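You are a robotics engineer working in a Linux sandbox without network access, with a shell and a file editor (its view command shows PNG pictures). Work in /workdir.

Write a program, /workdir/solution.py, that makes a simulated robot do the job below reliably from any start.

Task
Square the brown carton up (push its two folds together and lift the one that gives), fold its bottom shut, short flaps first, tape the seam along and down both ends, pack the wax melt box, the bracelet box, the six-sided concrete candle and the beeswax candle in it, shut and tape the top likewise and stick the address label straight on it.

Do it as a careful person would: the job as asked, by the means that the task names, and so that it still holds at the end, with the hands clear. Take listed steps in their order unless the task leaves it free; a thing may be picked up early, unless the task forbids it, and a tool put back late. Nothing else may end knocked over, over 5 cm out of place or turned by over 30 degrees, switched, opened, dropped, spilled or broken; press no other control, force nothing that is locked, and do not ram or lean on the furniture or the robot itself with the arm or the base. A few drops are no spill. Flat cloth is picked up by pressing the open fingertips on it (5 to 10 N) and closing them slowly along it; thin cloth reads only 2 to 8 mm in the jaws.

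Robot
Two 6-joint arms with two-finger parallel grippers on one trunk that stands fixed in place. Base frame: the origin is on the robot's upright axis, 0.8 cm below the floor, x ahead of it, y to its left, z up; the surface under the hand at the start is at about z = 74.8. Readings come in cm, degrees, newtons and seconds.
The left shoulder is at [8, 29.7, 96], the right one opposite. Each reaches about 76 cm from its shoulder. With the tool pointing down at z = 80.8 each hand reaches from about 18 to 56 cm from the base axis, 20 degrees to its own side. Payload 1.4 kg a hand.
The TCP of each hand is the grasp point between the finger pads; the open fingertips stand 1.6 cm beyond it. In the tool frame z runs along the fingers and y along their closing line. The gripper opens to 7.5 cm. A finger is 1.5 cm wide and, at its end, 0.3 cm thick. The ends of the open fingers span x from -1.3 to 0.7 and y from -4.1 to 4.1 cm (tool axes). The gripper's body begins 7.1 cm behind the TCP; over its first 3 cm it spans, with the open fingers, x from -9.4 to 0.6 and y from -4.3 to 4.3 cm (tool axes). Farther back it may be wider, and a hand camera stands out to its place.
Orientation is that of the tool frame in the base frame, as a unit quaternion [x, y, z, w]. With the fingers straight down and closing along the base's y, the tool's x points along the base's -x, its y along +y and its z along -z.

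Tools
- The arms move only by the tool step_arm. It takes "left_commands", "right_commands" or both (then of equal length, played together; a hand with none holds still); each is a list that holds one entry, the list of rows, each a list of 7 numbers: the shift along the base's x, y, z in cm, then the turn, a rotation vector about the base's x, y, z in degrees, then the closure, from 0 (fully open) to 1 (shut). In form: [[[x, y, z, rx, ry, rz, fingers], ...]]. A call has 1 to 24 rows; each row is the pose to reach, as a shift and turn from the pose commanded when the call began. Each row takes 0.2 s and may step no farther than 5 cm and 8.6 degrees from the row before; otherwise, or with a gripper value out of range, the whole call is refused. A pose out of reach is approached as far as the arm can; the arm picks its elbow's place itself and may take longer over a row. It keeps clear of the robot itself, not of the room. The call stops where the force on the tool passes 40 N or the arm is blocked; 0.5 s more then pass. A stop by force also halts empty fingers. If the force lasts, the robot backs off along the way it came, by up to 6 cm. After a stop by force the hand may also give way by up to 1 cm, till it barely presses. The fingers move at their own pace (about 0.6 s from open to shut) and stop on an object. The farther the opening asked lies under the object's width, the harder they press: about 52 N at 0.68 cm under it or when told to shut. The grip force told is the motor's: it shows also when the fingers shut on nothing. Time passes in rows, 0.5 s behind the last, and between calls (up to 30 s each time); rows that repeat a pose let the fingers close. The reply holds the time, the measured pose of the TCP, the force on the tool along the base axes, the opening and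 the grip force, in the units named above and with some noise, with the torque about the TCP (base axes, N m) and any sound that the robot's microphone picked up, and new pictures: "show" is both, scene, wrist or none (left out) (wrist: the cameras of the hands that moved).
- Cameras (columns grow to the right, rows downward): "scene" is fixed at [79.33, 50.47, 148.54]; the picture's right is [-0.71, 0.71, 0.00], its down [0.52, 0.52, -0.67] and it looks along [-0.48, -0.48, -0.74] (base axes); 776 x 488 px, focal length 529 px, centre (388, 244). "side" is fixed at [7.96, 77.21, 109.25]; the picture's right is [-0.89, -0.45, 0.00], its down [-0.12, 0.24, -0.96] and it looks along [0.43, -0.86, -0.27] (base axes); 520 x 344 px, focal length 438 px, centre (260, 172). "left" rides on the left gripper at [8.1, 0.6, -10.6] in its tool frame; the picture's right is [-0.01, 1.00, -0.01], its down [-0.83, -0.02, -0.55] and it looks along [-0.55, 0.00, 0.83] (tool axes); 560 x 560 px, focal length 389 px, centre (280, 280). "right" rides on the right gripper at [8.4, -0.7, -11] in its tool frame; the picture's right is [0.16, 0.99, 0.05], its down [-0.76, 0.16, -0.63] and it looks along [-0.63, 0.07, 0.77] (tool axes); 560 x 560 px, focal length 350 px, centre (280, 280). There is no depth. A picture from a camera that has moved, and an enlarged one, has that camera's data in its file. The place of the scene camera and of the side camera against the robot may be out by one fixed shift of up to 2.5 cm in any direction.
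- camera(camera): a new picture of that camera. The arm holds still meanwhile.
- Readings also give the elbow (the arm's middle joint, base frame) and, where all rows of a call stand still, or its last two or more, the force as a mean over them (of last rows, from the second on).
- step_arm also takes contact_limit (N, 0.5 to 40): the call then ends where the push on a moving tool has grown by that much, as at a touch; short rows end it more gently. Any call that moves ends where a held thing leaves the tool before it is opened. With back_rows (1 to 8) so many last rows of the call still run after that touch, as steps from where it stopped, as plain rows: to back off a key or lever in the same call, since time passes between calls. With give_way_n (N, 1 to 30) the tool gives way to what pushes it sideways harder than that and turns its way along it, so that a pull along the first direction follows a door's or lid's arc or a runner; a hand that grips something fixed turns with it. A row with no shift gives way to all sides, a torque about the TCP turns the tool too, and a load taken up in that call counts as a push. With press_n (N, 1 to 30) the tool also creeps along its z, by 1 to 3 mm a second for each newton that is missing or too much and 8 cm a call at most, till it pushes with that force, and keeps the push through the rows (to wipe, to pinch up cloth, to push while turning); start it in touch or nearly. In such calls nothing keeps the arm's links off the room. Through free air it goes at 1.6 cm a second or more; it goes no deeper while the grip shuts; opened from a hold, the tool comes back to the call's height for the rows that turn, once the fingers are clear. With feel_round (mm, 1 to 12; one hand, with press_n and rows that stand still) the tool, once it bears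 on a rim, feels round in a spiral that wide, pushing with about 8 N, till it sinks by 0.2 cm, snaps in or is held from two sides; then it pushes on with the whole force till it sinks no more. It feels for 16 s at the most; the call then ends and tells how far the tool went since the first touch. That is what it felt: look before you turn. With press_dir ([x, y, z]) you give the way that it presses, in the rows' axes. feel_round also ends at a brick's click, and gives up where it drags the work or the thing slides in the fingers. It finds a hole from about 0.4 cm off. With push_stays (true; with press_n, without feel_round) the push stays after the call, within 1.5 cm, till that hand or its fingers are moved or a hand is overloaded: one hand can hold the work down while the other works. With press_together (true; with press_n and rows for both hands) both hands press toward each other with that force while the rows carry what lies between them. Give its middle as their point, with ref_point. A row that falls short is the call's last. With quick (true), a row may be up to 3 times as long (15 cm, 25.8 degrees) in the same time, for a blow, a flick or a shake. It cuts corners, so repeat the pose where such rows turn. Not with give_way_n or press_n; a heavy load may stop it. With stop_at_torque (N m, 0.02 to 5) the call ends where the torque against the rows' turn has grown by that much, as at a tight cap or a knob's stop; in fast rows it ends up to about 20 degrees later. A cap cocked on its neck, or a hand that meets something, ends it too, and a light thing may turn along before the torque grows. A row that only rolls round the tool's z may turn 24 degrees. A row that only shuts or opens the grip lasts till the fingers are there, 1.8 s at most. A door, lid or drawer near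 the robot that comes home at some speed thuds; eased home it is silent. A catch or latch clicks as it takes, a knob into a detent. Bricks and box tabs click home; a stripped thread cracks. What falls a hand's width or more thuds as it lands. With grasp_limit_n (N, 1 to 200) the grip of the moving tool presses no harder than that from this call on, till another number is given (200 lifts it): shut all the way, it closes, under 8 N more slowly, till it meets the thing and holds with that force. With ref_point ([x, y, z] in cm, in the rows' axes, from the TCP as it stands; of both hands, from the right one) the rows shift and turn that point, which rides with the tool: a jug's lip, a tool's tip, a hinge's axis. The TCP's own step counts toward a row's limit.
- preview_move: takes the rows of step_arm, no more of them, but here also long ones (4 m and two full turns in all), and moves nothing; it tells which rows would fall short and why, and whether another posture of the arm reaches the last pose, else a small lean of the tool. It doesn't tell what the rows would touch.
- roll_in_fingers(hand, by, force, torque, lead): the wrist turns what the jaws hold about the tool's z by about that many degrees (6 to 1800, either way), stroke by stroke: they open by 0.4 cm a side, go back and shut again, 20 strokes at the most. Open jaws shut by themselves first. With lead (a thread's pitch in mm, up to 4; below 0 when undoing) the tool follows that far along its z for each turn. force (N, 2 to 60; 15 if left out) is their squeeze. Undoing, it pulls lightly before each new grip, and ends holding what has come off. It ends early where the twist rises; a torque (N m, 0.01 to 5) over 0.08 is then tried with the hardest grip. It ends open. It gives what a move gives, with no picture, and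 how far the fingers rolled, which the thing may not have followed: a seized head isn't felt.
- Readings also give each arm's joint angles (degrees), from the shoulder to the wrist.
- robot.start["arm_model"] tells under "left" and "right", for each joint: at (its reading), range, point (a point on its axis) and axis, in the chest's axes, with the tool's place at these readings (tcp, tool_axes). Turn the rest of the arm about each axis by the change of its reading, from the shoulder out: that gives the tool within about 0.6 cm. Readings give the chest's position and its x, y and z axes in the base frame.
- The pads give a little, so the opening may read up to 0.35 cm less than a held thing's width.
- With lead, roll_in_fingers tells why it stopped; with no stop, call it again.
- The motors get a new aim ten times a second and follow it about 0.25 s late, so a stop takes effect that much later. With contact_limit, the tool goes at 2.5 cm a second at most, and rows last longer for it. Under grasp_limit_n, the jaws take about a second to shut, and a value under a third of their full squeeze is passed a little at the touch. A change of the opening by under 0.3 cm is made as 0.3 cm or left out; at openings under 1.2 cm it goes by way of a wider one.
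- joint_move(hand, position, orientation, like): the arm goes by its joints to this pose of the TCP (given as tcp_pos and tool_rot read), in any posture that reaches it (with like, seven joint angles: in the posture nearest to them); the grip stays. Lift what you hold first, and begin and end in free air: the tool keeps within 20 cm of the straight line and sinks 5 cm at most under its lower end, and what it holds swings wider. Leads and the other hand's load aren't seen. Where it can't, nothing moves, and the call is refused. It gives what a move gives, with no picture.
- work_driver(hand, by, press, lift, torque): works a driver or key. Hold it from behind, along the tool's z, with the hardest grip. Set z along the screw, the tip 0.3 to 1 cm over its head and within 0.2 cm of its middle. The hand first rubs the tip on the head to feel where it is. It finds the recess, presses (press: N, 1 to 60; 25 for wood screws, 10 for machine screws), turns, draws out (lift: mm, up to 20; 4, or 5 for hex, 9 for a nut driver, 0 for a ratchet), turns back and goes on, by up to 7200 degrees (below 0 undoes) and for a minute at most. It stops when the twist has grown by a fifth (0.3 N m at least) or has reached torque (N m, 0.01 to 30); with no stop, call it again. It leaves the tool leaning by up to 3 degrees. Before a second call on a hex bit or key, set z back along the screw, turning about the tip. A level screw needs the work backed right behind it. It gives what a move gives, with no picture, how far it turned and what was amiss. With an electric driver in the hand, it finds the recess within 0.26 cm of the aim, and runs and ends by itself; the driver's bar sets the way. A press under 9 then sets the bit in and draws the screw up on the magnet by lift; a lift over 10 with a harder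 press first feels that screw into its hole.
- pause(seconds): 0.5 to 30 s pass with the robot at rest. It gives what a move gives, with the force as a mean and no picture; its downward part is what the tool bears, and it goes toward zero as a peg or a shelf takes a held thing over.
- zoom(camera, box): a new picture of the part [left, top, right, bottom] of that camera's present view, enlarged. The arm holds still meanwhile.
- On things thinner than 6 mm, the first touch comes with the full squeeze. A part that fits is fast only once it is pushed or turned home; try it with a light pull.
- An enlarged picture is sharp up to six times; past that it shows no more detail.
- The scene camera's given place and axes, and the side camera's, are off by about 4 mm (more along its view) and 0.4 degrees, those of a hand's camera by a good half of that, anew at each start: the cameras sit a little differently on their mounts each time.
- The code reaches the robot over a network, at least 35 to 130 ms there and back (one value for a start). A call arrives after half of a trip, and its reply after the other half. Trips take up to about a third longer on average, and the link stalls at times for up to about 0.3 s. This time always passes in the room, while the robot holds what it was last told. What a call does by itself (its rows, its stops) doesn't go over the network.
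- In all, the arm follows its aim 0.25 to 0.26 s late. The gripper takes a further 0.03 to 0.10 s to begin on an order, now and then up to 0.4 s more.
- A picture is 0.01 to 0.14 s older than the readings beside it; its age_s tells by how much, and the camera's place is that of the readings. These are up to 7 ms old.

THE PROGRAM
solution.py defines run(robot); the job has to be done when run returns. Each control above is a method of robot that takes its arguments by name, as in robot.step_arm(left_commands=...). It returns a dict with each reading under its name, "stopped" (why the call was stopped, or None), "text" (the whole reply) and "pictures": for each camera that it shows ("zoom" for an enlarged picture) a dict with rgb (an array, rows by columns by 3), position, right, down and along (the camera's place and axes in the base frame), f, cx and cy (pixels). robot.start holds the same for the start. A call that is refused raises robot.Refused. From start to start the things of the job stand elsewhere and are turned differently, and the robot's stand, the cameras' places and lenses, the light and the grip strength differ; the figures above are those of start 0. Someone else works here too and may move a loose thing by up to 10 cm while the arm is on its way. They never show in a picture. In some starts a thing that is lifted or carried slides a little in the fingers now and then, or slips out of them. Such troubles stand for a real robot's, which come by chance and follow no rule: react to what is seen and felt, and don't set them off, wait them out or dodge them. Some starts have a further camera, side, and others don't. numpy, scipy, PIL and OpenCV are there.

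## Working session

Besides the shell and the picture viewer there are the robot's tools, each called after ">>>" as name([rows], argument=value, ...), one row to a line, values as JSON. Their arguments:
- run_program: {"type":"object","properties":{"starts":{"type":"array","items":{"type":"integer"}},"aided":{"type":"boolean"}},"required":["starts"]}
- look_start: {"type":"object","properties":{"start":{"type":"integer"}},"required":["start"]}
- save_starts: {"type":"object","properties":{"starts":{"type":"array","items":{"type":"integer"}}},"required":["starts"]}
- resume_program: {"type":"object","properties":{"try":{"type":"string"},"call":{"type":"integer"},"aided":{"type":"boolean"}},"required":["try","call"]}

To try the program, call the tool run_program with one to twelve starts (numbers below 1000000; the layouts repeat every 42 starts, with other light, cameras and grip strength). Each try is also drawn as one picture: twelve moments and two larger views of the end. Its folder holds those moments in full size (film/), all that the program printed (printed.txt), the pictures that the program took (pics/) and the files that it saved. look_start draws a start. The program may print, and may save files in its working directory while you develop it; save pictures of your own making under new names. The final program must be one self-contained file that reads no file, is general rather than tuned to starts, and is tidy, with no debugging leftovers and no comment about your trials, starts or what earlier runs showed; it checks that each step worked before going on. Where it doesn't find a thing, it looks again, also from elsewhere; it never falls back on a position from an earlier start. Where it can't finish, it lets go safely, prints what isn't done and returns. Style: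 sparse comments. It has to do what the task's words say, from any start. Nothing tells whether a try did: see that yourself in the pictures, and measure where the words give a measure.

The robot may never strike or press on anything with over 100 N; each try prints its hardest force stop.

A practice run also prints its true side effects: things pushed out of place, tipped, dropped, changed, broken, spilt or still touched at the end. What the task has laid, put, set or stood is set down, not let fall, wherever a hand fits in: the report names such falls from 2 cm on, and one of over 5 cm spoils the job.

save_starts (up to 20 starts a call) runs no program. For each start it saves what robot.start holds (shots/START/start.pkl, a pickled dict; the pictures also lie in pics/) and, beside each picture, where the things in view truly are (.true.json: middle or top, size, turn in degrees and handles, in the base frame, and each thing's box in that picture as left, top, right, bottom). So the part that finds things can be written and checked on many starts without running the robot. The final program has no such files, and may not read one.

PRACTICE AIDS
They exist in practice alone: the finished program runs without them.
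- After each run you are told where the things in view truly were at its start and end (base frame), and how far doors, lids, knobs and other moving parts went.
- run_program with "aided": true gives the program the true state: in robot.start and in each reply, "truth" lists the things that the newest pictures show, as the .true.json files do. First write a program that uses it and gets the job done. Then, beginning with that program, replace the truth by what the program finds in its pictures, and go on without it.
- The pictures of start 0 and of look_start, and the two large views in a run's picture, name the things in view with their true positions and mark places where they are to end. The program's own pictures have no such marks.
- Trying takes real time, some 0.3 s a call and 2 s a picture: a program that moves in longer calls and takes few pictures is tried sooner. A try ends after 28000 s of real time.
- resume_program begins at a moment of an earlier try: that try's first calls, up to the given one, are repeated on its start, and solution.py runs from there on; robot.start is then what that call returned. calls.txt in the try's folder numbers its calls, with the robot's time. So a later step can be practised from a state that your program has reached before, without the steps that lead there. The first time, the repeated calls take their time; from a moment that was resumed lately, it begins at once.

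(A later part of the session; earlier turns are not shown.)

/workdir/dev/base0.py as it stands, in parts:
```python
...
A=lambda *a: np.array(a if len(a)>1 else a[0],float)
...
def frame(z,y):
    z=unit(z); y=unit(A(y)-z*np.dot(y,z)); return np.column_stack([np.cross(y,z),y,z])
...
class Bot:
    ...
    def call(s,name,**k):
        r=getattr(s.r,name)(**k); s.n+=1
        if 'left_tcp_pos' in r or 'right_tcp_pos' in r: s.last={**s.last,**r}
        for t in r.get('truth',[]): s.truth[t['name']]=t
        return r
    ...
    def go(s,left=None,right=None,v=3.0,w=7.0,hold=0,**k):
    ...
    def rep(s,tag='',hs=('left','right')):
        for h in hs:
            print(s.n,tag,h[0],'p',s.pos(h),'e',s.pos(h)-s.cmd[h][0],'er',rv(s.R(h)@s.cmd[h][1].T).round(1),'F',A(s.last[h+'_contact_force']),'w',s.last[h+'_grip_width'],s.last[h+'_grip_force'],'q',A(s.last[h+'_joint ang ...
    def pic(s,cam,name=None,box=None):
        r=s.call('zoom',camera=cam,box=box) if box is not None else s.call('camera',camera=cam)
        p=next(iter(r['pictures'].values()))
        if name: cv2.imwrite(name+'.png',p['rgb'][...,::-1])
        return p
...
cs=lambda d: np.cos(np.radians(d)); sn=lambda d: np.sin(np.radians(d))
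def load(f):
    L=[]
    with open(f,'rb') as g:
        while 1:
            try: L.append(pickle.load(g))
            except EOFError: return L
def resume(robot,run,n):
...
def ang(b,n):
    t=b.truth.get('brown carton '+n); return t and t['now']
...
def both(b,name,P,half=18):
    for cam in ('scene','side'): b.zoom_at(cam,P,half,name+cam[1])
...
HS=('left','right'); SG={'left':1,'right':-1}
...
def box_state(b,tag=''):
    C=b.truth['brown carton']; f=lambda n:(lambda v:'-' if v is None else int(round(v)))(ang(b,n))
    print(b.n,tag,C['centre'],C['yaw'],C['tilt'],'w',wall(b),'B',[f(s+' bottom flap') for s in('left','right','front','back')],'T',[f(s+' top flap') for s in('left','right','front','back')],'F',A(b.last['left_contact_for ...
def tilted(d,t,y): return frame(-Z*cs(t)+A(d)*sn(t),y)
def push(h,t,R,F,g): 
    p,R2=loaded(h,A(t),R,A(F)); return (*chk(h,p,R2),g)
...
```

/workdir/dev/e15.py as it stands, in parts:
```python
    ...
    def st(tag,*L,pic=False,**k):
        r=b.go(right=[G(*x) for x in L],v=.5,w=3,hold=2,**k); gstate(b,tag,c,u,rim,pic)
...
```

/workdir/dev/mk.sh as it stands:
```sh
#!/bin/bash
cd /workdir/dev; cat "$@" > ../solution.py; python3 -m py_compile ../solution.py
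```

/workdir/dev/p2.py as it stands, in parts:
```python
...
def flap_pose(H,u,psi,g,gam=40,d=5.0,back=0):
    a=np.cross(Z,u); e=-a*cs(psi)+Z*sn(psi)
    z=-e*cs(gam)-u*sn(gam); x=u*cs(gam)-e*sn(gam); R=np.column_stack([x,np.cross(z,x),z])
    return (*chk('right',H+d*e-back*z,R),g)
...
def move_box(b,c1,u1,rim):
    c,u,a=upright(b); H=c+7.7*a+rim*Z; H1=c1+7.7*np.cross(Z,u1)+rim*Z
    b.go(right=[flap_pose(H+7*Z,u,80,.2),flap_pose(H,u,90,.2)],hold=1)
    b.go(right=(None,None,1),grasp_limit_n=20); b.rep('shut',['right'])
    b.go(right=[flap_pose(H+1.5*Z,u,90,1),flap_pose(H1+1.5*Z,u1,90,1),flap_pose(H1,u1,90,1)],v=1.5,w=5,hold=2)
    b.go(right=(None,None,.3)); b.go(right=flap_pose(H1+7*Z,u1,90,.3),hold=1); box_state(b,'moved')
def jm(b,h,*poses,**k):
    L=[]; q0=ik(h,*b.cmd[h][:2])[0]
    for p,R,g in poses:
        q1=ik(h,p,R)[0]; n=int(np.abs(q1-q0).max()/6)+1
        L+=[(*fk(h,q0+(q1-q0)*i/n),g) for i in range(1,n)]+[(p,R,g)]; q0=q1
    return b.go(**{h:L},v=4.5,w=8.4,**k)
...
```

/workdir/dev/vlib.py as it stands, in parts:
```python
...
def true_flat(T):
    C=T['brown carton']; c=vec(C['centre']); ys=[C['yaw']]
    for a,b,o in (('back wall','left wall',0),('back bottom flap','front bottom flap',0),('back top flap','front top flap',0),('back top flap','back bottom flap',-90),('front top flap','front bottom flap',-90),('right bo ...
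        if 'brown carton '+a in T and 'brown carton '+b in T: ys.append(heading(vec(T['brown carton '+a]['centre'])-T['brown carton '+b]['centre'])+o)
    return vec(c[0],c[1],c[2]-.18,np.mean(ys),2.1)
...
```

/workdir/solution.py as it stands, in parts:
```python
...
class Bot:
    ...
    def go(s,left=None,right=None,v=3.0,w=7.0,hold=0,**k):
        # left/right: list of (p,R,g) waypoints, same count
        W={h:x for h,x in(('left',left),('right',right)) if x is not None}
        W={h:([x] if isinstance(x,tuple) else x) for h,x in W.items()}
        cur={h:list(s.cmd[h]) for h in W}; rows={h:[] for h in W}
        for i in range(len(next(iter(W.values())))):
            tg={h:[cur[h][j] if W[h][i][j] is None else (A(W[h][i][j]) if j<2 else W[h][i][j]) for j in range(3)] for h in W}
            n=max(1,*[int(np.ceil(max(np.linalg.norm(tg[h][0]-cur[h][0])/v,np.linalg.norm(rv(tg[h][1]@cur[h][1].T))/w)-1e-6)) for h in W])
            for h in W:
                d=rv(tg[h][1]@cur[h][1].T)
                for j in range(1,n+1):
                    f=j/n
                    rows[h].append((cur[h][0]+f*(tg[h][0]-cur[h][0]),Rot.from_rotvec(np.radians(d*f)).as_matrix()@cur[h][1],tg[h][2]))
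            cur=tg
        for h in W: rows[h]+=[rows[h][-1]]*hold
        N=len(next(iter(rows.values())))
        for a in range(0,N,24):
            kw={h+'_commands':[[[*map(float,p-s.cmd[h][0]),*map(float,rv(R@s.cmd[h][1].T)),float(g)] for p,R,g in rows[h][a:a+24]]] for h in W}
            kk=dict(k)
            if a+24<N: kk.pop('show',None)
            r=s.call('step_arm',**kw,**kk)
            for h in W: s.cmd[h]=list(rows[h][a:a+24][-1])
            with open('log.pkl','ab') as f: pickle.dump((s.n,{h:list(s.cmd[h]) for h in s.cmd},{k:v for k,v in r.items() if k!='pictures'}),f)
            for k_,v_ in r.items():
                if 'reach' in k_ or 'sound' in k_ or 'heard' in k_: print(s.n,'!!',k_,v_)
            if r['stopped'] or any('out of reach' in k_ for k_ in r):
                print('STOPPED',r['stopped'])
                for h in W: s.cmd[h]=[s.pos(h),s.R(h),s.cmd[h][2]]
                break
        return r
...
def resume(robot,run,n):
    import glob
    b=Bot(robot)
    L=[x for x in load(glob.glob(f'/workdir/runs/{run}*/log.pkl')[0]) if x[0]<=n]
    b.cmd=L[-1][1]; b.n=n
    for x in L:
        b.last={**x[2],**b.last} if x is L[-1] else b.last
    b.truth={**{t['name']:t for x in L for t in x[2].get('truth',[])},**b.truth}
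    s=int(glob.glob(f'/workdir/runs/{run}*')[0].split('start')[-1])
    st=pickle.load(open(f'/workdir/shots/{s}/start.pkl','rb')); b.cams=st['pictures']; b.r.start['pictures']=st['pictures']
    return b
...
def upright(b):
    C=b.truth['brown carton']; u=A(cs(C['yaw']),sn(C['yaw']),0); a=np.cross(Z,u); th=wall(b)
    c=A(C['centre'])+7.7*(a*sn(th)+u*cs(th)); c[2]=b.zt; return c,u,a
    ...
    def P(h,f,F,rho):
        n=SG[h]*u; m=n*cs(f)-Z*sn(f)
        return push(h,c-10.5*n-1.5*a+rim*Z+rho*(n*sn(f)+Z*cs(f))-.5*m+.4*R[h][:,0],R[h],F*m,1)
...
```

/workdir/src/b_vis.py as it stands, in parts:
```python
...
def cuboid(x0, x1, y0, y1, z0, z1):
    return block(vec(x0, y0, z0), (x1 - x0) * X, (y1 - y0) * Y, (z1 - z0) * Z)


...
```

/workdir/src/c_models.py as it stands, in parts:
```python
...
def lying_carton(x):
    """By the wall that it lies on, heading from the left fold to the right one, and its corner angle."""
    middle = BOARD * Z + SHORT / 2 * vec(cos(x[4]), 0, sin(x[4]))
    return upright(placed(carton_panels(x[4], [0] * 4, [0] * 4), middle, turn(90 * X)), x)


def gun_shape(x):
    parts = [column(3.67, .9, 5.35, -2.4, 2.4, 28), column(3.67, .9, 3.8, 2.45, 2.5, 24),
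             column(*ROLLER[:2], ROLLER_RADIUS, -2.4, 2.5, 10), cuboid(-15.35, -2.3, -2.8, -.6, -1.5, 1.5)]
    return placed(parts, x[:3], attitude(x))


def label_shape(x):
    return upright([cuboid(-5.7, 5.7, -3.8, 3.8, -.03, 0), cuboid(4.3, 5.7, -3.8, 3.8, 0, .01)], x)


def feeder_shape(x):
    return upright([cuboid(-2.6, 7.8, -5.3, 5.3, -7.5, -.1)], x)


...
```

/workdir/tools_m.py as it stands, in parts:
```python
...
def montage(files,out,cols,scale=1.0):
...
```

View /workdir/start0/pics/000_scene.png

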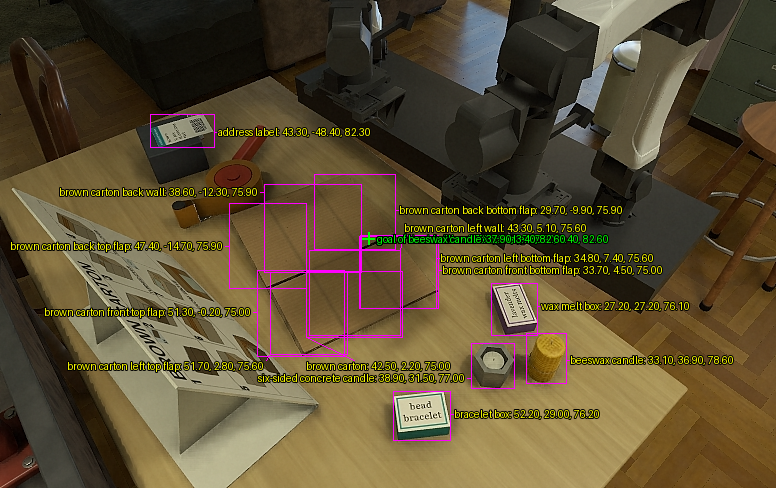

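```bash
cd /workdir; cat tools_m.py | head -30; ls /tmp/*.py /tmp/*.pkl; cat /tmp/f4.py; python3 - <<'E'
import json,glob
T={}
for f in glob.glob('shots/0/**/*.true.json',recursive=True)+glob.glob('shots/0/*.true.json'):
    d=json.load(open(f))
    for t in (d if isinstance(d,list) else d.get('things',d)): T[t['name']]=t
for n,t in T.items(): print(t)
E
```

```text
import sys,cv2,numpy as np
def montage(files,out,cols,scale=1.0):
    ims=[cv2.imread(f) if isinstance(f,str) else f for f in files]
    ims=[i for i in ims if i is not None]
    h=max(i.shape[0] for i in ims); w=max(i.shape[1] for i in ims)
    rows=(len(ims)+cols-1)//cols
    M=np.zeros((rows*h,cols*w,3),np.uint8)
    for k,i in enumerate(ims):
        M[k//cols*h:k//cols*h+i.shape[0],k%cols*w:k%cols*w+i.shape[1]]=i
    if scale!=1: M=cv2.resize(M,None,fx=scale,fy=scale,interpolation=cv2.INTER_AREA)
    cv2.imwrite(out,M)
if __name__=='__main__':
    montage(sys.argv[4:],sys.argv[1],int(sys.argv[2]),float(sys.argv[3]))
/tmp/f1.py
/tmp/f2.py
/tmp/f3.py
/tmp/f4.py
/tmp/f5.py
/tmp/o.py
/tmp/ov.py
/tmp/poses.pkl
/tmp/t.py
exec(open('/workdir/dev/vlib.py').read())
O=pickle.load(open('/tmp/poses.pkl','rb')); ims=[]
for s in (19,7,8):
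    D,T,st=pickle.load(open(f'/workdir/runs/054_start{s}/cal.pkl','rb')); xf=true_flat(T); zt=xf[2]
    v=mkview(*D[2]); v.spread=np.diag([2,2,2,.4,.4,.4]); tw=fit(lying_carton,xf,[0]*5,[v],2).twists[0]
    views=[]
    for n,d in enumerate(D):
        if n in(3,4): v=mkview(*d); v.twist=tw
        elif (s,n) in O and O[s,n]['sup']>.5:
            o=O[s,n]; v=mkview(*d); v.twist=np.r_[o['eye']-v.told[0],o['tw'][3:]]
        else: continue
        v.correct(v.twist); v.spread=np.diag([.15]*3+[.3]*3); views.append(v)
    def good(n): t=T[n]; return vec(*t['centre'][:2],zt,t['yaw']+30*('six' in n),t['size'][0],min(t['size'][:2]),t['size'][2])
    g=T['red tape gun']; l=T['address label']
    for m,x,sp in [(gun_shape,vec(*g['centre'],g['yaw'],0,0),[1,1,.3,3,0,0]),(lambda x:label_shape(x)+feeder_shape(x),vec(*l['centre'],l['yaw']+90),[1,1,.3,3])]+[(m,good(n),[1,1,0,5,.4,.4,.4]) for m,n in((box_shape,'wax melt box'),(box_shape,'bracelet box'),(hex_shape,'six-sided concrete candle'),(pillar_shape,'beeswax candle'))]:
        vs=sorted(views,key=lambda v:-len(v.support(m(x)))*v.scale(x[:3]))[:4]
        F=fit(m,x,sp,vs,.5); print(s,round(F.evidence,2),F.x-x)
        vs[0].correct(F.twists[0]); ims.append(crop(None,vs[0],m(F.x),310 if len(x)>6 else 620)); vs[0].correct(vs[0].twist)
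montage([i for i in ims if len(i)>400],'/workdir/view/a.png',3,1); montage([i for i in ims if len(i)<400],'/workdir/view/b.png',6,1)
cv2.imwrite('/workdir/view/a.png',np.vstack([cv2.imread('/workdir/view/a.png'),cv2.imread('/workdir/view/b.png')]))
{'name': 'brown carton', 'centre': [42.5, 2.2, 75.0], 'size': [21.0, 10.6, 0.4], 'yaw': -105.0, 'tilt': 0, 'foot_top_z': [74.8, 75.1], 'box': [2, 186, 171, 268]}
{'name': 'wax melt box', 'centre': [27.2, 27.2, 76.1], 'size': [8.3, 5.1, 2.5], 'yaw': -126.0, 'tilt': 0, 'foot_top_z': [74.8, 77.3], 'box': [249, 13, 378, 147]}
{'name': 'brown carton inside', 'top': [37.9, 3.4, 82.6], 'size': [19.8, 13.8], 'yaw': -105.0}
{'name': 'bracelet box', 'centre': [52.2, 29.0, 76.2], 'size': [7.3, 5.4, 2.9], 'yaw': 141.0, 'tilt': 0, 'foot_top_z': [74.8, 77.7], 'box': [281, 288, 360, 362]}
{'name': 'six-sided concrete candle', 'centre': [38.9, 31.5, 77.0], 'size': [5.1, 5.9, 4.4], 'yaw': 159.0, 'tilt': 0, 'foot_top_z': [74.8, 79.1], 'box': [324, 186, 387, 265]}
{'name': 'beeswax candle', 'centre': [33.1, 36.9, 78.6], 'size': [4.3, 4.3, 7.7], 'yaw': -90.0, 'tilt': 0, 'foot_top_z': [74.8, 82.5], 'box': [395, 131, 477, 215]}
{'name': 'address label', 'centre': [43.3, -48.4, 82.3], 'size': [7.6, 11.4, 0.0], 'yaw': -105.0, 'tilt': 0, 'foot_top_z': [82.2, 82.4]}
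{'name': 'brown carton back bottom flap', 'centre': [29.7, -9.9, 75.9], 'handles': [[26.0, -12.4, 75.9]], 'moves': 'turns', 'axis': [-0.26, -0.96, 0.0], 'pivot': [33.4, -10.9, 75.9], 'now': 0.0, 'shut_open': [90.0, 0.0]}
{'name': 'brown carton right bottom flap', 'centre': [29.3, -12.9, 75.2], 'handles': [[27.1, -9.8, 75.1]], 'moves': 'turns', 'axis': [0.26, 0.96, -0.03], 'pivot': [33.0, -13.9, 75.2], 'now': -0.0, 'shut_open': [90.0, 0.0]}
{'name': 'brown carton back wall', 'centre': [38.6, -12.3, 75.9], 'moves': 'turns', 'axis': [-0.96, 0.26, 0.0], 'pivot': [35.8, -22.4, 75.7], 'now': 178.0, 'shut_open': [90.0, 0.0], 'box': [0, 189, 21, 282]}
{'name': 'brown carton front bottom flap', 'centre': [33.7, 4.5, 75.0], 'handles': [[31.7, 8.6, 75.0]], 'moves': 'turns', 'axis': [0.26, 0.96, 0.0], 'pivot': [37.4, 3.5, 75.0], 'now': 0.0, 'shut_open': [90.0, 0.0], 'box': [0, 103, 175, 225]}
{'name': 'brown carton left bottom flap', 'centre': [34.8, 7.4, 75.6], 'handles': [[31.3, 5.8, 75.7]], 'moves': 'turns', 'axis': [-0.26, -0.96, 0.03], 'pivot': [38.5, 6.3, 75.6], 'now': 0.0, 'shut_open': [90.0, 0.0], 'box': [0, 112, 174, 230]}
{'name': 'brown carton left wall', 'centre': [43.3, 5.1, 75.6], 'moves': 'turns', 'axis': [-0.96, 0.26, 0.0], 'pivot': [41.3, -2.2, 75.7], 'now': 2.0, 'shut_open': [90.0, 0.0], 'box': [4, 194, 170, 300]}
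{'name': 'brown carton back top flap', 'centre': [47.4, -14.7, 75.9], 'handles': [[50.2, -15.5, 75.9]], 'moves': 'turns', 'axis': [0.26, 0.96, 0.0], 'pivot': [43.7, -13.7, 75.9], 'now': 0.0, 'shut_open': [90.0, 0.0], 'box': [0, 277, 25, 330]}
{'name': 'brown carton front top flap', 'centre': [51.3, -0.2, 75.0], 'handles': [[54.2, -1.0, 75.0]], 'moves': 'turns', 'axis': [-0.26, -0.96, 0.0], 'pivot': [47.6, 0.8, 75.0], 'now': 0.0, 'shut_open': [90.0, 0.0], 'box': [17, 281, 28, 325]}
{'name': 'brown carton left top flap', 'centre': [51.7, 2.8, 75.6], 'handles': [[54.6, 2.0, 75.6]], 'moves': 'turns', 'axis': [0.26, 0.96, -0.03], 'pivot': [48.0, 3.8, 75.6], 'now': 0.0, 'shut_open': [90.0, 0.0], 'box': [21, 279, 134, 340]}
```

```bash
cd /workdir; cat > /tmp/lay.py <<'E'
exec(open('/workdir/dev/vlib.py').read())
import json
def truth(s):
    T={}
    for f in glob.glob(f'/workdir/shots/{s}/**/*.true.json',recursive=True):
        d=json.load(open(f))
        for t in (d if isinstance(d,list) else d.get('things',d)): T[t['name']]=t
    return T
def top(shapes,tag=''):
    im=np.full((270,390,3),255,np.uint8); P=lambda p:np.int32(np.c_[195-3*p[:,1],255-3*p[:,0]])
    for k in range(-60,61,10): cv2.line(im,(195-3*k,0),(195-3*k,270),(200,200,200) if k else (0,0,0))
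    for k in range(0,81,10): cv2.line(im,(0,255-3*k),(390,255-3*k),(200,200,200) if k!=40 else (0,0,0))
    for sh,col in shapes:
        for so in sh: cv2.polylines(im,[cv2.convexHull(P(so.reshape(-1,3)))],True,col,1,cv2.LINE_AA)
    cv2.putText(im,tag,(3,265),0,.5,(0,0,0)); return im
if __name__=='__main__':
  ims=[]
  for s in range(20):
    T=truth(s); st=pickle.load(open(f'/workdir/shots/{s}/start.pkl','rb')); S=[]
    if 'brown carton' in T: S.append((lying_carton(true_flat(T)),(0,100,170)))
    if 'red tape gun' in T: g=T['red tape gun']; S.append((gun_shape(vec(*g['centre'],g['yaw'],0,0)),(0,0,255)))
    if 'address label' in T: l=T['address label']; x=vec(*l['centre'],l['yaw']+90); S.append((label_shape(x)+feeder_shape(x),(0,0,0)))
    for m,n in((box_shape,'wax melt box'),(box_shape,'bracelet box'),(hex_shape,'six-sided concrete candle'),(pillar_shape,'beeswax candle')):
        if n in T: t=T[n]; S.append((m(vec(*t['centre'],t['yaw']+30*('six' in n),t['size'][0],min(t['size'][:2]),t['size'][2]))[:1],(200,0,0) if 'bees' not in n else (0,170,0)))
    S.append((upright([cuboid(-10.8,10.8,-7.8,7.8,0,1)],vec(46.5,-2,0,27)),(255,0,255)))
    p=st['pictures']['scene']; ims.append(top(S,f"{s} cam {vec(p['position']).round()} f{p['f']:.0f}"))
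  montage(ims,'/workdir/view/a.png',5,1)
E
python3 /tmp/lay.py; grep -h -A14 '^def run' runs/029_start0/solution.py runs/040_start0/solution.py; cat dev/e13.py dev/e14.py dev/e15.py | cut -c1-260
```

```text
def run(robot):
    b=resume(robot,'022',32); b.zt=74.8
    c,u=A(45,8.9,74.8),-Y; RR=tilted(-u,25,-u)
    arc=lambda th,F=3:(lambda d:push('right',c+u*10.5+15*d+.2*Z,RR,-unit(21*u+15*d)*F,1))(u*cs(th)+Z*sn(th))
    for T in (0,0,5,20):
        if T: b.call('pause',seconds=T)
        box_state(b,f'held {T}')
        b.go(right=[arc(t) for t in (120,105,90,75,65)],v=1,hold=2); box_state(b,'free')
        b.call('pause',seconds=5); box_state(b,'later')
        if T<20: b.go(right=[arc(t) for t in (75,90,105,120,134)],v=1,hold=2)
    b.call('pause',seconds=30); box_state(b,'later')
--
def run(robot):
    b=resume(robot,'039',76); b.zt=74.8
    box_state(b,'start')
    fold_long(b,18.2,part=1)
    TF=grasp_tf(43,-6,-.7)
    b.truth['red tape gun']={'centre':[40.4,-32.9,77.7],'yaw':29}
    take_gun(b); c,u,a=upright(b)
    G=lambda s,z,p:(*chk('right',*gun_pose(c+s*u+(18.2+z)*Z,gunR(u,p),TF)),1)
    jm(b,'right',(*chk('right',*gun_pose(c+a*15+26*Z-5*u,gunR(u,25),TF)),1),G(-14,5,35),hold=3); b.rep(); box_state(b); both(b,'c',c+Z*22,25); print('CALL',b.n,b.truth.get('red tape gun'),roller(b,TF)[0],c-14*u)
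def run(robot):
    b=resume(robot,'022',14); b.zt=74.8
    RR=thr(10,25,0); b.go(right=at('right',A(45,-12,76.5),RR,1),v=1.5,hold=1)
    b.go(right=(None,None,1),hold=8,press_n=25,press_dir=[0,0,-1],push_stays=True)
    P=A(43,11,75.9)
    for name,R,d in (('vert',thr(0,0,0),Y),('+x20',thr(20,0,0),Y),('+x45',thr(45,0,0),Y),('-x20',thr(20,-90,90),X),('y20',thr(20,-90,0),X),('y40',thr(40,-90,0),X)):
        jm(b,'left',at('left',P+Z*6-4*d,R,1),at('left',P+Z*2-4*d,R,1))
        b.go(left=at('left',P+Z*2+2*d,R,1),v=.5,hold=3); F0=A(b.last['left_mean force'])
        b.go(left=at('left',P+Z*2-2*d,R,1),v=.5,hold=3); F1=A(b.last['left_mean force'])
        b.go(left=at('left',P+Z*.7-3*d,R,1),v=.5,hold=3); F2=A(b.last['left_mean force'])
        K=dict(press_n=10,press_dir=[0,0,-1])
        b.go(left=(None,None,1),hold=8,**K)
        b.go(left=at('left',P+Z*.7+6*d,R,1),v=.5,hold=3,**K); Fa=A(b.last['left_mean force']); ea=(tip(b,'left')-P-6*d)@d
        b.go(left=at('left',P+Z*.7-5*d,R,1),v=.6,hold=3,**K); Fb=A(b.last['left_mean force']); eb=(tip(b,'left')-P+5*d)@d
        print(name,(Fa-F0).round(1),(Fb-F1).round(1),'lag',round(ea,1),round(eb,1),b.truth['brown carton']['centre'],b.truth['brown carton']['yaw'])
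        b.go(left=at('left',P+Z*8-3*d,R,1),v=1.5); resync(b,['left'])
def run(robot):
    b=resume(robot,'039',76); b.zt=74.8
    box_state(b,'start')
    fold_long(b,18.2,part=1)
    TF=grasp_tf(43,-6,-.7)
    b.truth['red tape gun']={'centre':[40.4,-32.9,77.7],'yaw':29}
    take_gun(b); c,u,a=upright(b)
    G=lambda s,z,p:(*chk('right',*gun_pose(c+s*u+(18.2+z)*Z,gunR(u,p),TF)),1)
    jm(b,'right',(*chk('right',*gun_pose(c+a*15+26*Z-5*u,gunR(u,25),TF)),1),G(-14,5,35),hold=3); b.rep(); box_state(b); both(b,'c',c+Z*22,25); print('CALL',b.n,b.truth.get('red tape gun'),roller(b,TF)[0],c-14*u)
def run(robot):
    b=resume(robot,'047',103); b.zt=74.8; rim=18.4
    c,u,a=upright(b)
    L=lambda s,z,F=0,t=75,sl=1.5,g=1:push('left',c+(s-7.6)*a+(rim+z)*Z+sl*u,tilted(a,t,-u),-F*Z,g)
    G=lambda s,z,p,Fs=0,Fz=0,yw=0,da=0:gun_cmd(c+s*u+da*a+(rim+z+.3)*Z,rot(Z,yw)@gunR(u,p),Fs*u-Fz*Z,4)
    def st(tag,*L,pic=False,**k):
        r=b.go(right=[G(*x) for x in L],v=.5,w=3,hold=2,**k); gstate(b,tag,c,u,rim,pic)
    st('t0',(-4,1.3,45,1,7),pic=True)
    b.go(left=[L(9.6,1),L(2,1.5,0,60,-1),L(2,1.5,0,25,1),L(2,.2,18,25,1)],v=1.5,hold=1); box_state(b,'left')
    st('t1',(0,1.3,40,1,9,0,-2),pic=True)
    st('t2',(4,1.3,40,1,3,0,-2),pic=True)
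    st('t3',(8,1.3,40,1,9,0,0),pic=True)
```

View /workdir/view/a.png

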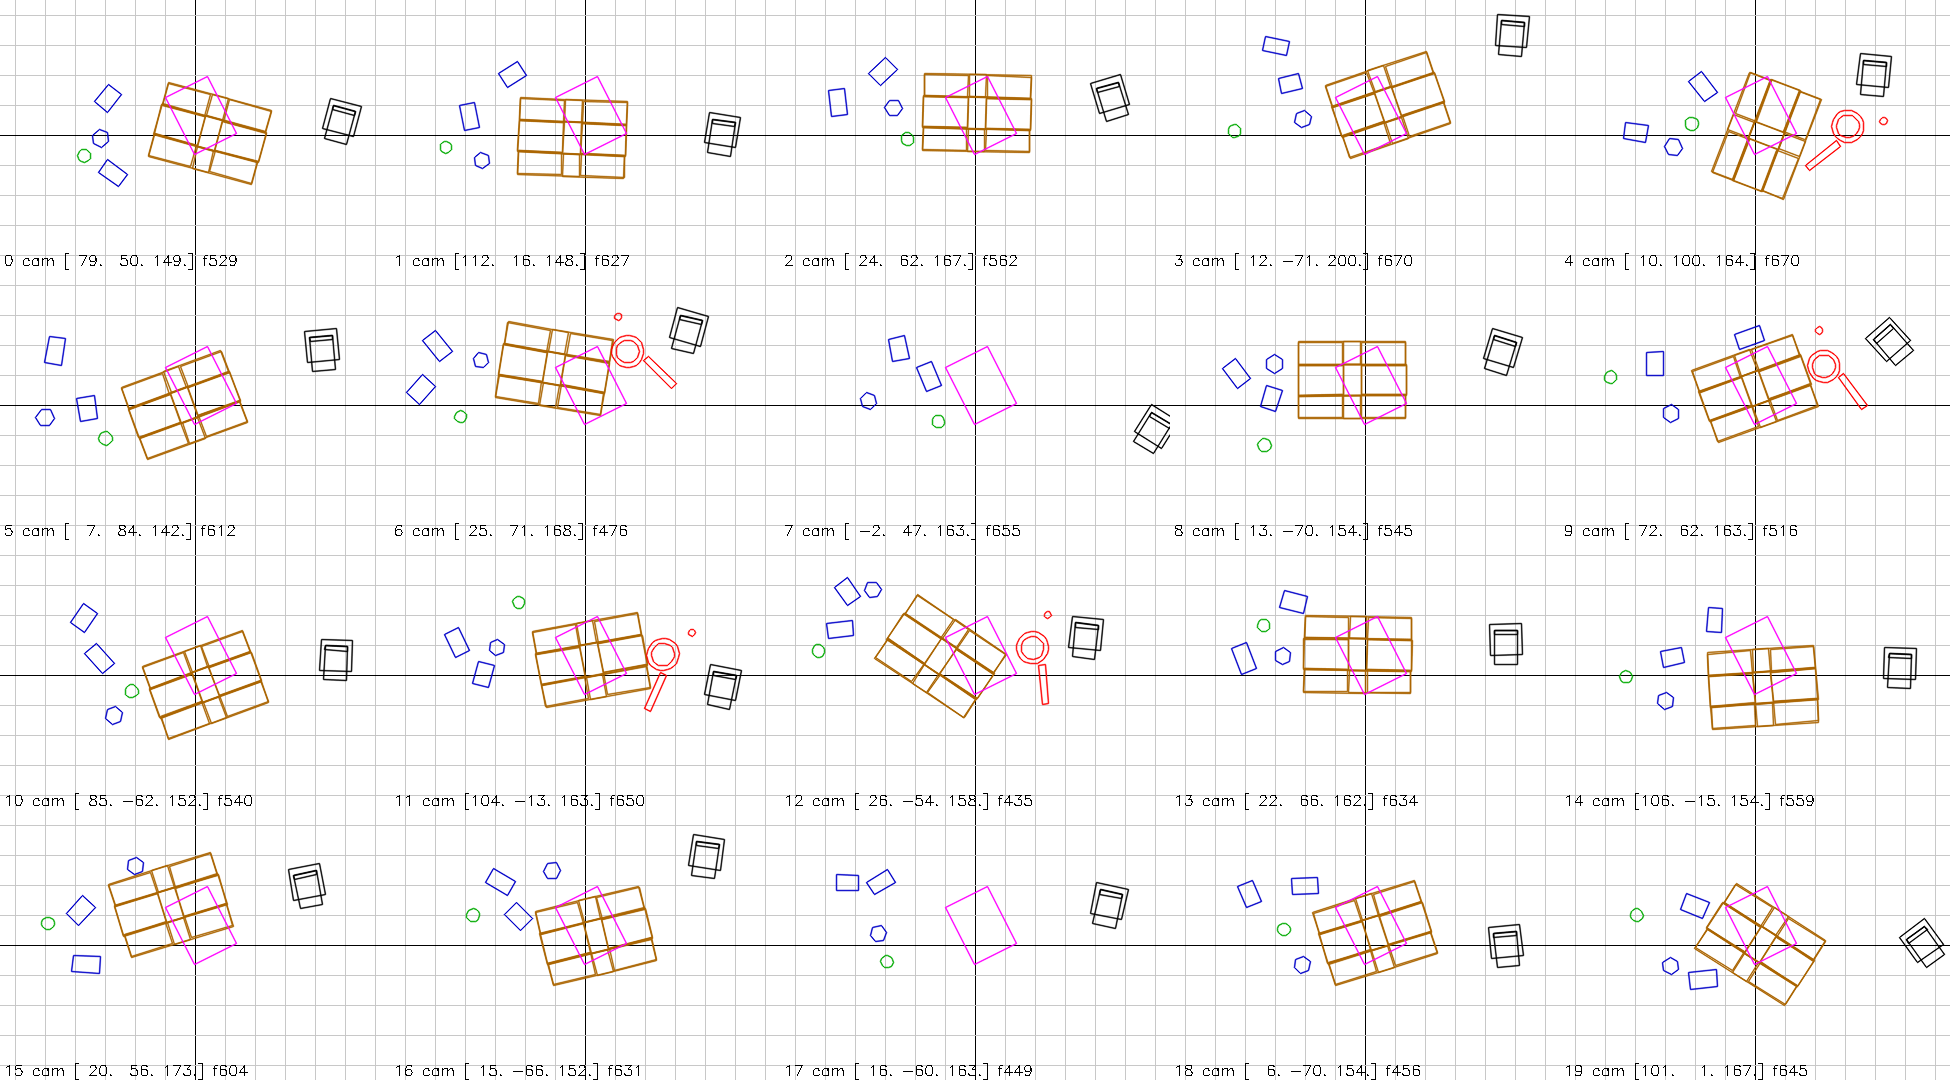

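```bash
cd /workdir; grep -h -E '^(vert|\+x20|\+x45|-x20|y20|y40) ' runs/*/printed.txt; tail -n 12 runs/050_start0/printed.txt | cut -c1-220; cat > dev/e21.py <<'E'
def upright(b):
    C=b.truth['brown carton inside']; c=A(C['top']); c[2]=b.zt
    u=A(cs(C['yaw']),sn(C['yaw']),0); u*=-np.sign(u@A(1,1,0)); return c,u,np.cross(Z,u)
def run(robot):
    b=resume(robot,'050',146); b.zt=74.8; rim=11
    b.pic('scene'); print(b.truth['brown carton inside']); box_state(b)
    c,u,a=upright(b)
    b.go(left=(b.cmd['left'][0]+Z*8+Y*8,None,None)); jm(b,'right',flap_pose(c+7.7*a+(rim+9)*Z,u,80,.2))
    move_box(b,A(41,-1,b.zt),-Y,rim); b.go(right=(b.cmd['right'][0]+Z*3,None,1)); b.pic('scene')
    c,u,a=upright(b); print(c,u)
    def P(h,f,F,rho,k=.36,side=1):
        R=frame(-Z+a*.3+SG[h]*u*k,Y); n=SG[h]*u; m=side*(n*cs(f)-Z*sn(f))
        return push(h,c-10.5*n-1.5*a+(rim-.35)*Z+rho*(n*sn(f)+Z*cs(f))-.5*m+.4*R[:,0],R,F*m,1)
    for h in HS: jm(b,h,P(h,12,0,10,0,-1))
    for L in ([(15,0,5.5),(0,0,5.5)],[(-20,2,5.5),(-45,4,5.3)],[(-70,5,5),(-95,6,4.5)],[(-110,7,4.3)]):
        b.go(**{h:[P(h,*x,0,-1) for x in L] for h in HS},v=.7,hold=2); box_state(b,L[-1][0])
    both(b,'a',c+Z*rim,22)
    b.go(**{h:[P(h,-80,0,4.5,0,-1),P(h,-40,0,6,0,-1),P(h,-30,0,10,0,-1),P(h,-65,0,11.5),P(h,-85,0,10)] for h in HS},v=1.5,hold=2); box_state(b,'spread')
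    b.call('pause',seconds=30); box_state(b,'later'); both(b,'b',c+Z*rim,22); c,u,a=upright(b)
    for L in ([(-75,0,8.5,.7),(-60,1,6.5,.7)],[(-40,2,5.5,.6)],[(0,3,5.5),(20,3,5.5),(45,4,5.3)],[(70,5,5),(90,6,4.5)],[(108,7,4.3)]):
        b.go(**{h:[P(h,*x) for x in L] for h in HS},v=.7,hold=2); box_state(b,L[-1][0])
    for T in (1,1,1,2,4):
        for k in range(T): b.call('pause',seconds=20)
        box_state(b,f'held {T}'); b.go(**{h:[P(h,90,2,4.3),P(h,55,0,4.5)] for h in HS},v=.7,hold=4); box_state(b,'free')
        b.go(**{h:[P(h,90,5,4.3),P(h,108,6,4.3)] for h in HS},v=.7)
    b.go(**{h:[P(h,90,2,4.3),P(h,55,0,4.5)] for h in HS},v=.7,hold=4); b.call('pause',seconds=30); box_state(b,'later')
E
dev/mk.sh base0.py geo.py p1.py p2.py p3.py e21.py
```

```text
vert [-2.5 -7.  15.2] [ 3.   5.8 11. ] lag -3.4 2.7 [45.0, 8.9, 75.3] -90.0
+x20 [-6.7 -4.  13.8] [ 2.7  5.5 10.3] lag -3.3 2.2 [45.0, 8.9, 75.3] -90.0
+x45 [-4.1  3.  16.8] [ 3.9 -0.9 10.8] lag -1.1 -1.3 [45.0, 9.0, 75.3] -90.0
-x20 [-5.5  0.9 10.6] [ 2.9  5.  15.9] lag -1.9 4.8 [45.6, 8.9, 75.3] -91.0
y20 [-6.3  0.2 10.8] [ 1.5  4.3 15.8] lag -2.9 3.6 [43.0, 9.2, 75.3] -82.0
y40 [-0.5 -0.7 10.2] [ 0.1  0.7 15.5] lag -0.6 1.5 [42.8, 9.2, 75.3] -81.0
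141 18.5 [35.3, 6.4, 90.4] 3.0 100 axis [ 0.73  0.32 -0.6 ] -127 [35.1  5.2 93.5] [37.7 -9.8 93. ]
142 16.5 [39.1, 7.2, 88.8] 4.0 99 axis [ 0.72  0.3  -0.63] -129 [39.1  6.1 91.8] [41.4 -9.  91.6]
143 14.5 [42.3, 7.6, 87.0] 9.0 98 axis [ 0.49  0.24 -0.84] -147 [43.3  6.9 89.9] [45.7 -8.  89.6]
144 12 [41.8, 7.3, 84.6] 13.0 96 axis [ 0.25  0.17 -0.95] -162 [43.8  7.  87.2] [46.5 -7.8 87.2]
145 9.9 [41.8, 7.3, 82.8] 13.0 96 axis [ 0.07  0.12 -0.99] -173 [44.4  7.1 85. ] [46.9 -7.7 85. ]
146 off [42.1, 7.0, 80.3] 14.0 90 axis [ 0.  0. -1.] 180 [42.  12.1 92.6] [ 46.9 -13.2  92.5]
{'name': 'address label', 'centre': [43.3, -48.4, 82.3], 'size': [7.6, 11.4, 0.0], 'yaw': -105.0, 'tilt': 0, 'foot_top_z': [82.2, 82.4]}
```

>>> resume_program(try="050_start0", call=146, aided=true)

```text
start 0: the program ran to its end; ended at 758 s after 48 calls; force stops 0; side effects: none; picture: runs/055_start0/film.png
truly, at the start (base frame, cm): brown carton middle [42.5, 2.2, 75.0], turned -105.0 degrees; wax melt box middle [27.2, 27.2, 76.1], turned -126.0 degrees; brown carton inside top [37.9, 3.4, 82.6], turned -105.0 degrees; bracelet box middle [52.2, 29.0, 76.2], turned 141.0 degrees; six-sided concrete candle middle [38.9, 31.5, 77.0], turned 159.0 degrees; beeswax candle middle [33.1, 36.9, 78.6], turned -90.0 degrees; address label middle [43.3, -48.4, 82.3], turned -105.0 degrees; brown carton back bottom flap middle [29.7, -9.9, 75.9], turned to 0.0 degrees (shut 90.0, open 0.0); brown carton right bottom flap middle [29.3, -12.9, 75.2], turned to -0.0 degrees (shut 90.0, open 0.0); brown carton back wall middle [38.6, -12.3, 75.9], turned to 178.0 degrees (shut 90.0, open 0.0); brown carton front bottom flap middle [33.7, 4.5, 75.0], turned to 0.0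 degrees (shut 90.0, open 0.0); brown carton left bottom flap middle [34.8, 7.4, 75.6], turned to 0.0 degrees (shut 90.0, open 0.0); brown carton left wall middle [43.3, 5.1, 75.6], turned to 2.0 degrees (shut 90.0, open 0.0); brown carton back top flap middle [47.4, -14.7, 75.9], turned to 0.0 degrees (shut 90.0, open 0.0); brown carton front top flap middle [51.3, -0.2, 75.0], turned to 0.0 degrees (shut 90.0, open 0.0); brown carton left top flap middle [51.7, 2.8, 75.6], turned to 0.0 degrees (shut 90.0, open 0.0)
truly, at the end (base frame, cm): brown carton middle [35.0, -1.4, 80.3], turned 95.0 degrees; wax melt box middle [27.2, 27.2, 76.1], turned -126.0 degrees; brown carton inside top [42.7, -0.8, 75.6], turned 95.0 degrees; bracelet box middle [52.8, 29.5, 76.2], turned 143.0 degrees; six-sided concrete candle middle [38.9, 31.5, 77.0], turned 159.0 degrees; beeswax candle middle [33.1, 36.9, 78.6], turned -90.0 degrees; address label middle [43.3, -48.4, 82.3], turned -105.0 degrees; brown carton right top flap middle [42.0, 6.3, 87.0], turned to 62.0 degrees (shut 90.0, open 0.0); brown carton left top flap middle [43.4, -7.9, 86.0], turned to 77.5 degrees (shut 90.0, open 0.0); brown carton front top flap middle [35.1, -1.4, 89.4], turned to 1.0 degrees (shut 90.0, open 0.0); brown carton left wall middle [43.6, -11.6, 80.3], turned to 91.1 degrees (shut 90.0, open 0.0); brown carton right wall middle [41.8, 9.7, 80.3], turned to 91.1 degrees (shut 90.0, open 0.0); brown carton back top flap middle [50.3, -0.5, 89.4], turned to 1.0 degrees (shut 90.0, open 0.0); brown carton left bottom flap middle [43.3, -7.8, 75.3], turned to 89.7 degrees (shut 90.0, open 0.0); brown carton front bottom flap middle [38.8, -1.1, 75.0], turned to 89.9 degrees (shut 90.0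, open 0.0); brown carton back wall middle [50.4, -0.5, 80.3], turned to 88.9 degrees (shut 90.0, open 0.0)
truly, parts that move: brown carton back bottom flap turns from 90 (shut) to 0 (open) degrees: 0 at the start, 0 to 90.1 on the way, 90 at the end; brown carton right bottom flap turns from 90 (shut) to 0 (open) degrees: -0 at the start, -0 to 90 on the way, 89.7 at the end; brown carton back wall turns from 90 (shut) to 0 (open) degrees: 178 at the start, 88.8 to 178 on the way, 88.9 at the end; brown carton front bottom flap turns from 90 (shut) to 0 (open) degrees: 0 at the start, 0 to 90.3 on the way, 89.9 at the end; brown carton left bottom flap turns from 90 (shut) to 0 (open) degrees: 0 at the start, 0 to 90 on the way, 89.7 at the end; brown carton left wall turns from 90 (shut) to 0 (open) degrees: 2 at the start, 2 to 91.2 on the way, 91.1 at the end; brown carton back top flap turns from 90 (shut) to 0 (open) degrees: 0 at the start, 0 to 3.2 on the way, 1 at the end; brown carton front top flap turns from 90 (shut) to 0 (open) degrees: 0 at the start, 0 to 1 on the way, 1 at the end
[90, 90, 90, 90] T [1, 0, 1, 1] F [-6. -5. -1.] [-11.  -4.  -4.]
[41.5 -0.8 74.8] [ 0.03 -1.   -0.  ]
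159 0 [33.7, -1.2, 80.3] 92.0 90 w 91.2 B [90, 90, 90, 90] T [0, 0, 1, 1] F [ 5. -4.  0.] [5. 5. 1.]
160 -45 [33.8, -1.3, 80.3] 92.0 90 w 91.2 B [90, 90, 90, 90] T [-38, -33, 1, 1] F [-3. -5.  1.] [5. 6. 4.]
161 -95 [33.8, -1.3, 80.3] 92.0 90 w 91.2 B [90, 90, 90, 90] T [-97, -90, 1, 1] F [ 3. -0.  5.] [-0.  1.  6.]
162 -110 [33.8, -1.3, 80.3] 92.0 90 w 91.2 B [90, 90, 90, 90] T [-114, -102, 1, 1] F [-2.  3.  5.] [-4. -2.  4.]
165 spread [34.1, -1.2, 80.3] 92.0 90 w 91.2 B [90, 90, 90, 90] T [-60, -53, 1, 1] F [0. 1. 4.] [1. 0. 3.]
166 later [34.1, -1.2, 80.3] 92.0 90 w 91.2 B [90, 90, 90, 90] T [-60, -53, 1, 1] F [-0.  1.  2.] [-1. -0.  3.]
169 -60 [34.1, -1.0, 80.3] 92.0 90 w 91.2 B [90, 90, 90, 90] T [-57, -49, 1, 1] F [ 2.  1. -2.] [ 3. -2. -1.]
170 -40 [34.2, -0.7, 80.3] 92.0 90 w 91.2 B [90, 90, 90, 90] T [-35, -24, 1, 1] F [ 0.  2. -4.] [-1. -2. -4.]
171 45 [33.7, 0.0, 80.3] 92.0 90 w 91.2 B [90, 90, 90, 90] T [32, 48, 1, 1] F [-0.  3.  4.] [ 0. -3.  4.]
172 90 [33.7, 0.0, 80.3] 92.0 90 w 91.2 B [90, 90, 90, 90] T [96, 84, 1, 1] F [ 1. -0.  6.] [1. 0. 7.]
173 108 [33.7, 0.0, 80.3] 92.0 90 w 91.2 B [90, 90, 90, 90] T [123, 100, 1, 1] F [ 0. -2.  4.] [-0.  2.  6.]
174 held 1 [33.7, 0.0, 80.3] 92.0 90 w 91.2 B [90, 90, 90, 90] T [124, 100, 1, 1] F [ 0. -2.  6.] [0. 4. 5.]
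175 free [33.9, -0.2, 80.3] 92.0 90 w 91.1 B [90, 90, 90, 90] T [74, 59, 1, 1] F [ 5. -4. -1.] [ 0.  2. -4.]
177 held 1 [33.9, -0.2, 80.3] 92.0 90 w 91.1 B [90, 90, 90, 90] T [128, 103, 1, 1] F [-3.  1.  2.] [0. 2. 6.]
178 free [34.2, -0.5, 80.3] 92.0 90 w 91.1 B [90, 90, 90, 90] T [77, 61, 1, 1] F [ 0. -1. -4.] [-0.  1. -4.]
180 held 1 [34.2, -0.5, 80.3] 92.0 90 w 91.1 B [90, 90, 90, 90] T [129, 101, 1, 1] F [ 1. -1.  5.] [-1.  0.  4.]
181 free [34.4, -0.7, 80.3] 93.0 90 w 91.1 B [90, 90, 90, 90] T [78, 61, 1, 1] F [-1. -0. -3.] [ 2.  2. -3.]
184 held 2 [34.3, -0.7, 80.3] 93.0 90 w 91.1 B [90, 90, 90, 90] T [128, 103, 1, 1] F [-0. -2.  6.] [-5. -1.  3.]
185 free [34.6, -1.0, 80.3] 93.0 90 w 91.1 B [90, 90, 90, 90] T [78, 61, 1, 1] F [ 3. -2. -1.] [-0.  1. -4.]
190 held 4 [34.6, -1.0, 80.3] 93.0 90 w 91.1 B [90, 90, 90, 90] T [127, 104, 1, 1] F [-2.  2.  4.] [1. 1. 6.]
191 free [34.8, -1.2, 80.3] 94.0 90 w 91.1 B [90, 90, 90, 90] T [78, 62, 1, 1] F [ 0. -1. -3.] [ 2.  3. -2.]
194 later [35.0, -1.4, 80.3] 95.0 90 w 91.1 B [90, 90, 90, 90] T [78, 62, 1, 1] F [ 1. -1. -3.] [-1.  1. -4.]
```

```bash
cd /workdir
cat > dev/e22.py <<'E'
def upright(b):
    C=b.truth['brown carton inside']; c=A(C['top']); c[2]=b.zt
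    u=A(cs(C['yaw']),sn(C['yaw']),0); u*=-np.sign(u@A(1,1,0)); return c,u,np.cross(Z,u)
def run(robot):
    b=resume(robot,'055',194); b.zt=74.8; rim=11
    b.go(left=(b.cmd['left'][0]+Z*7+Y*8,None,None),right=(b.cmd['right'][0]+Z*7,None,None)); b.go(left=(b.cmd['left'][0]+Y*16,None,None))
    b.pic('scene'); c,u,a=upright(b)
    jm(b,'right',flap_pose(c+7.7*a+(rim+9)*Z,u,80,.2))
    move_box(b,A(45,-3,b.zt),-A(cs(28),sn(28),0),rim); b.pic('scene'); c,u,a=upright(b)
    H=c+7.7*a+rim*Z; b.go(right=flap_pose(H,u,90,.3),hold=1); b.go(right=(None,None,1)); b.rep('pinch')
    L=lambda s,z,F=0,t=75,sl=1.5,g=1:push('left',c+(s-7.6)*a+(rim+z)*Z+sl*u,tilted(a,t,-u),-F*Z,g)
    def P(f,F,rho):
        R=frame(-Z+a*.35+u*.2,-u); n=u; m=(n*cs(f)-Z*sn(f))
        return push('left',c-10.5*n-2*a+(rim-.35)*Z+rho*(n*sn(f)+Z*cs(f))-.5*m+.4*R[:,0],R,F*m,1)
    for top in (112,120,128,136,0):
        jm(b,'left',L(-3,11,0,55),L(-3,5.5,0,60))
        for s in np.arange(0,6.1,1):
            b.go(left=L(s,5,0,65),v=.7,hold=2); print(s,[ang(b,n+' top flap') for n in('left','right','front','back')],round(-A(b.last['left_contact_force'])@a),end=' | ')
            if -A(b.last['left_contact_force'])@a>24: break
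        print(); both(b,f'a{top}',c+Z*rim,20)
        if ang(b,'front top flap')>35 or not top: break
        b.go(left=[L(-2,5.5,0,60),L(-2,11,0,55)]); b.pic('scene'); c,u,a=upright(b)
        jm(b,'left',P(20,0,11),P(45,0,5.5)); b.go(left=[P(70,2,5),P(90,5,4.5),P(top,7,4.3)],v=.7); b.call('pause',seconds=8); box_state(b,'held')
        b.go(left=[P(90,0,4.5),P(45,0,5.5),P(20,0,11)],v=1.5); box_state(b,'free'); c,u,a=upright(b)
E
dev/mk.sh base0.py geo.py p1.py p2.py p3.py e22.py
```

```text
(no output)
```

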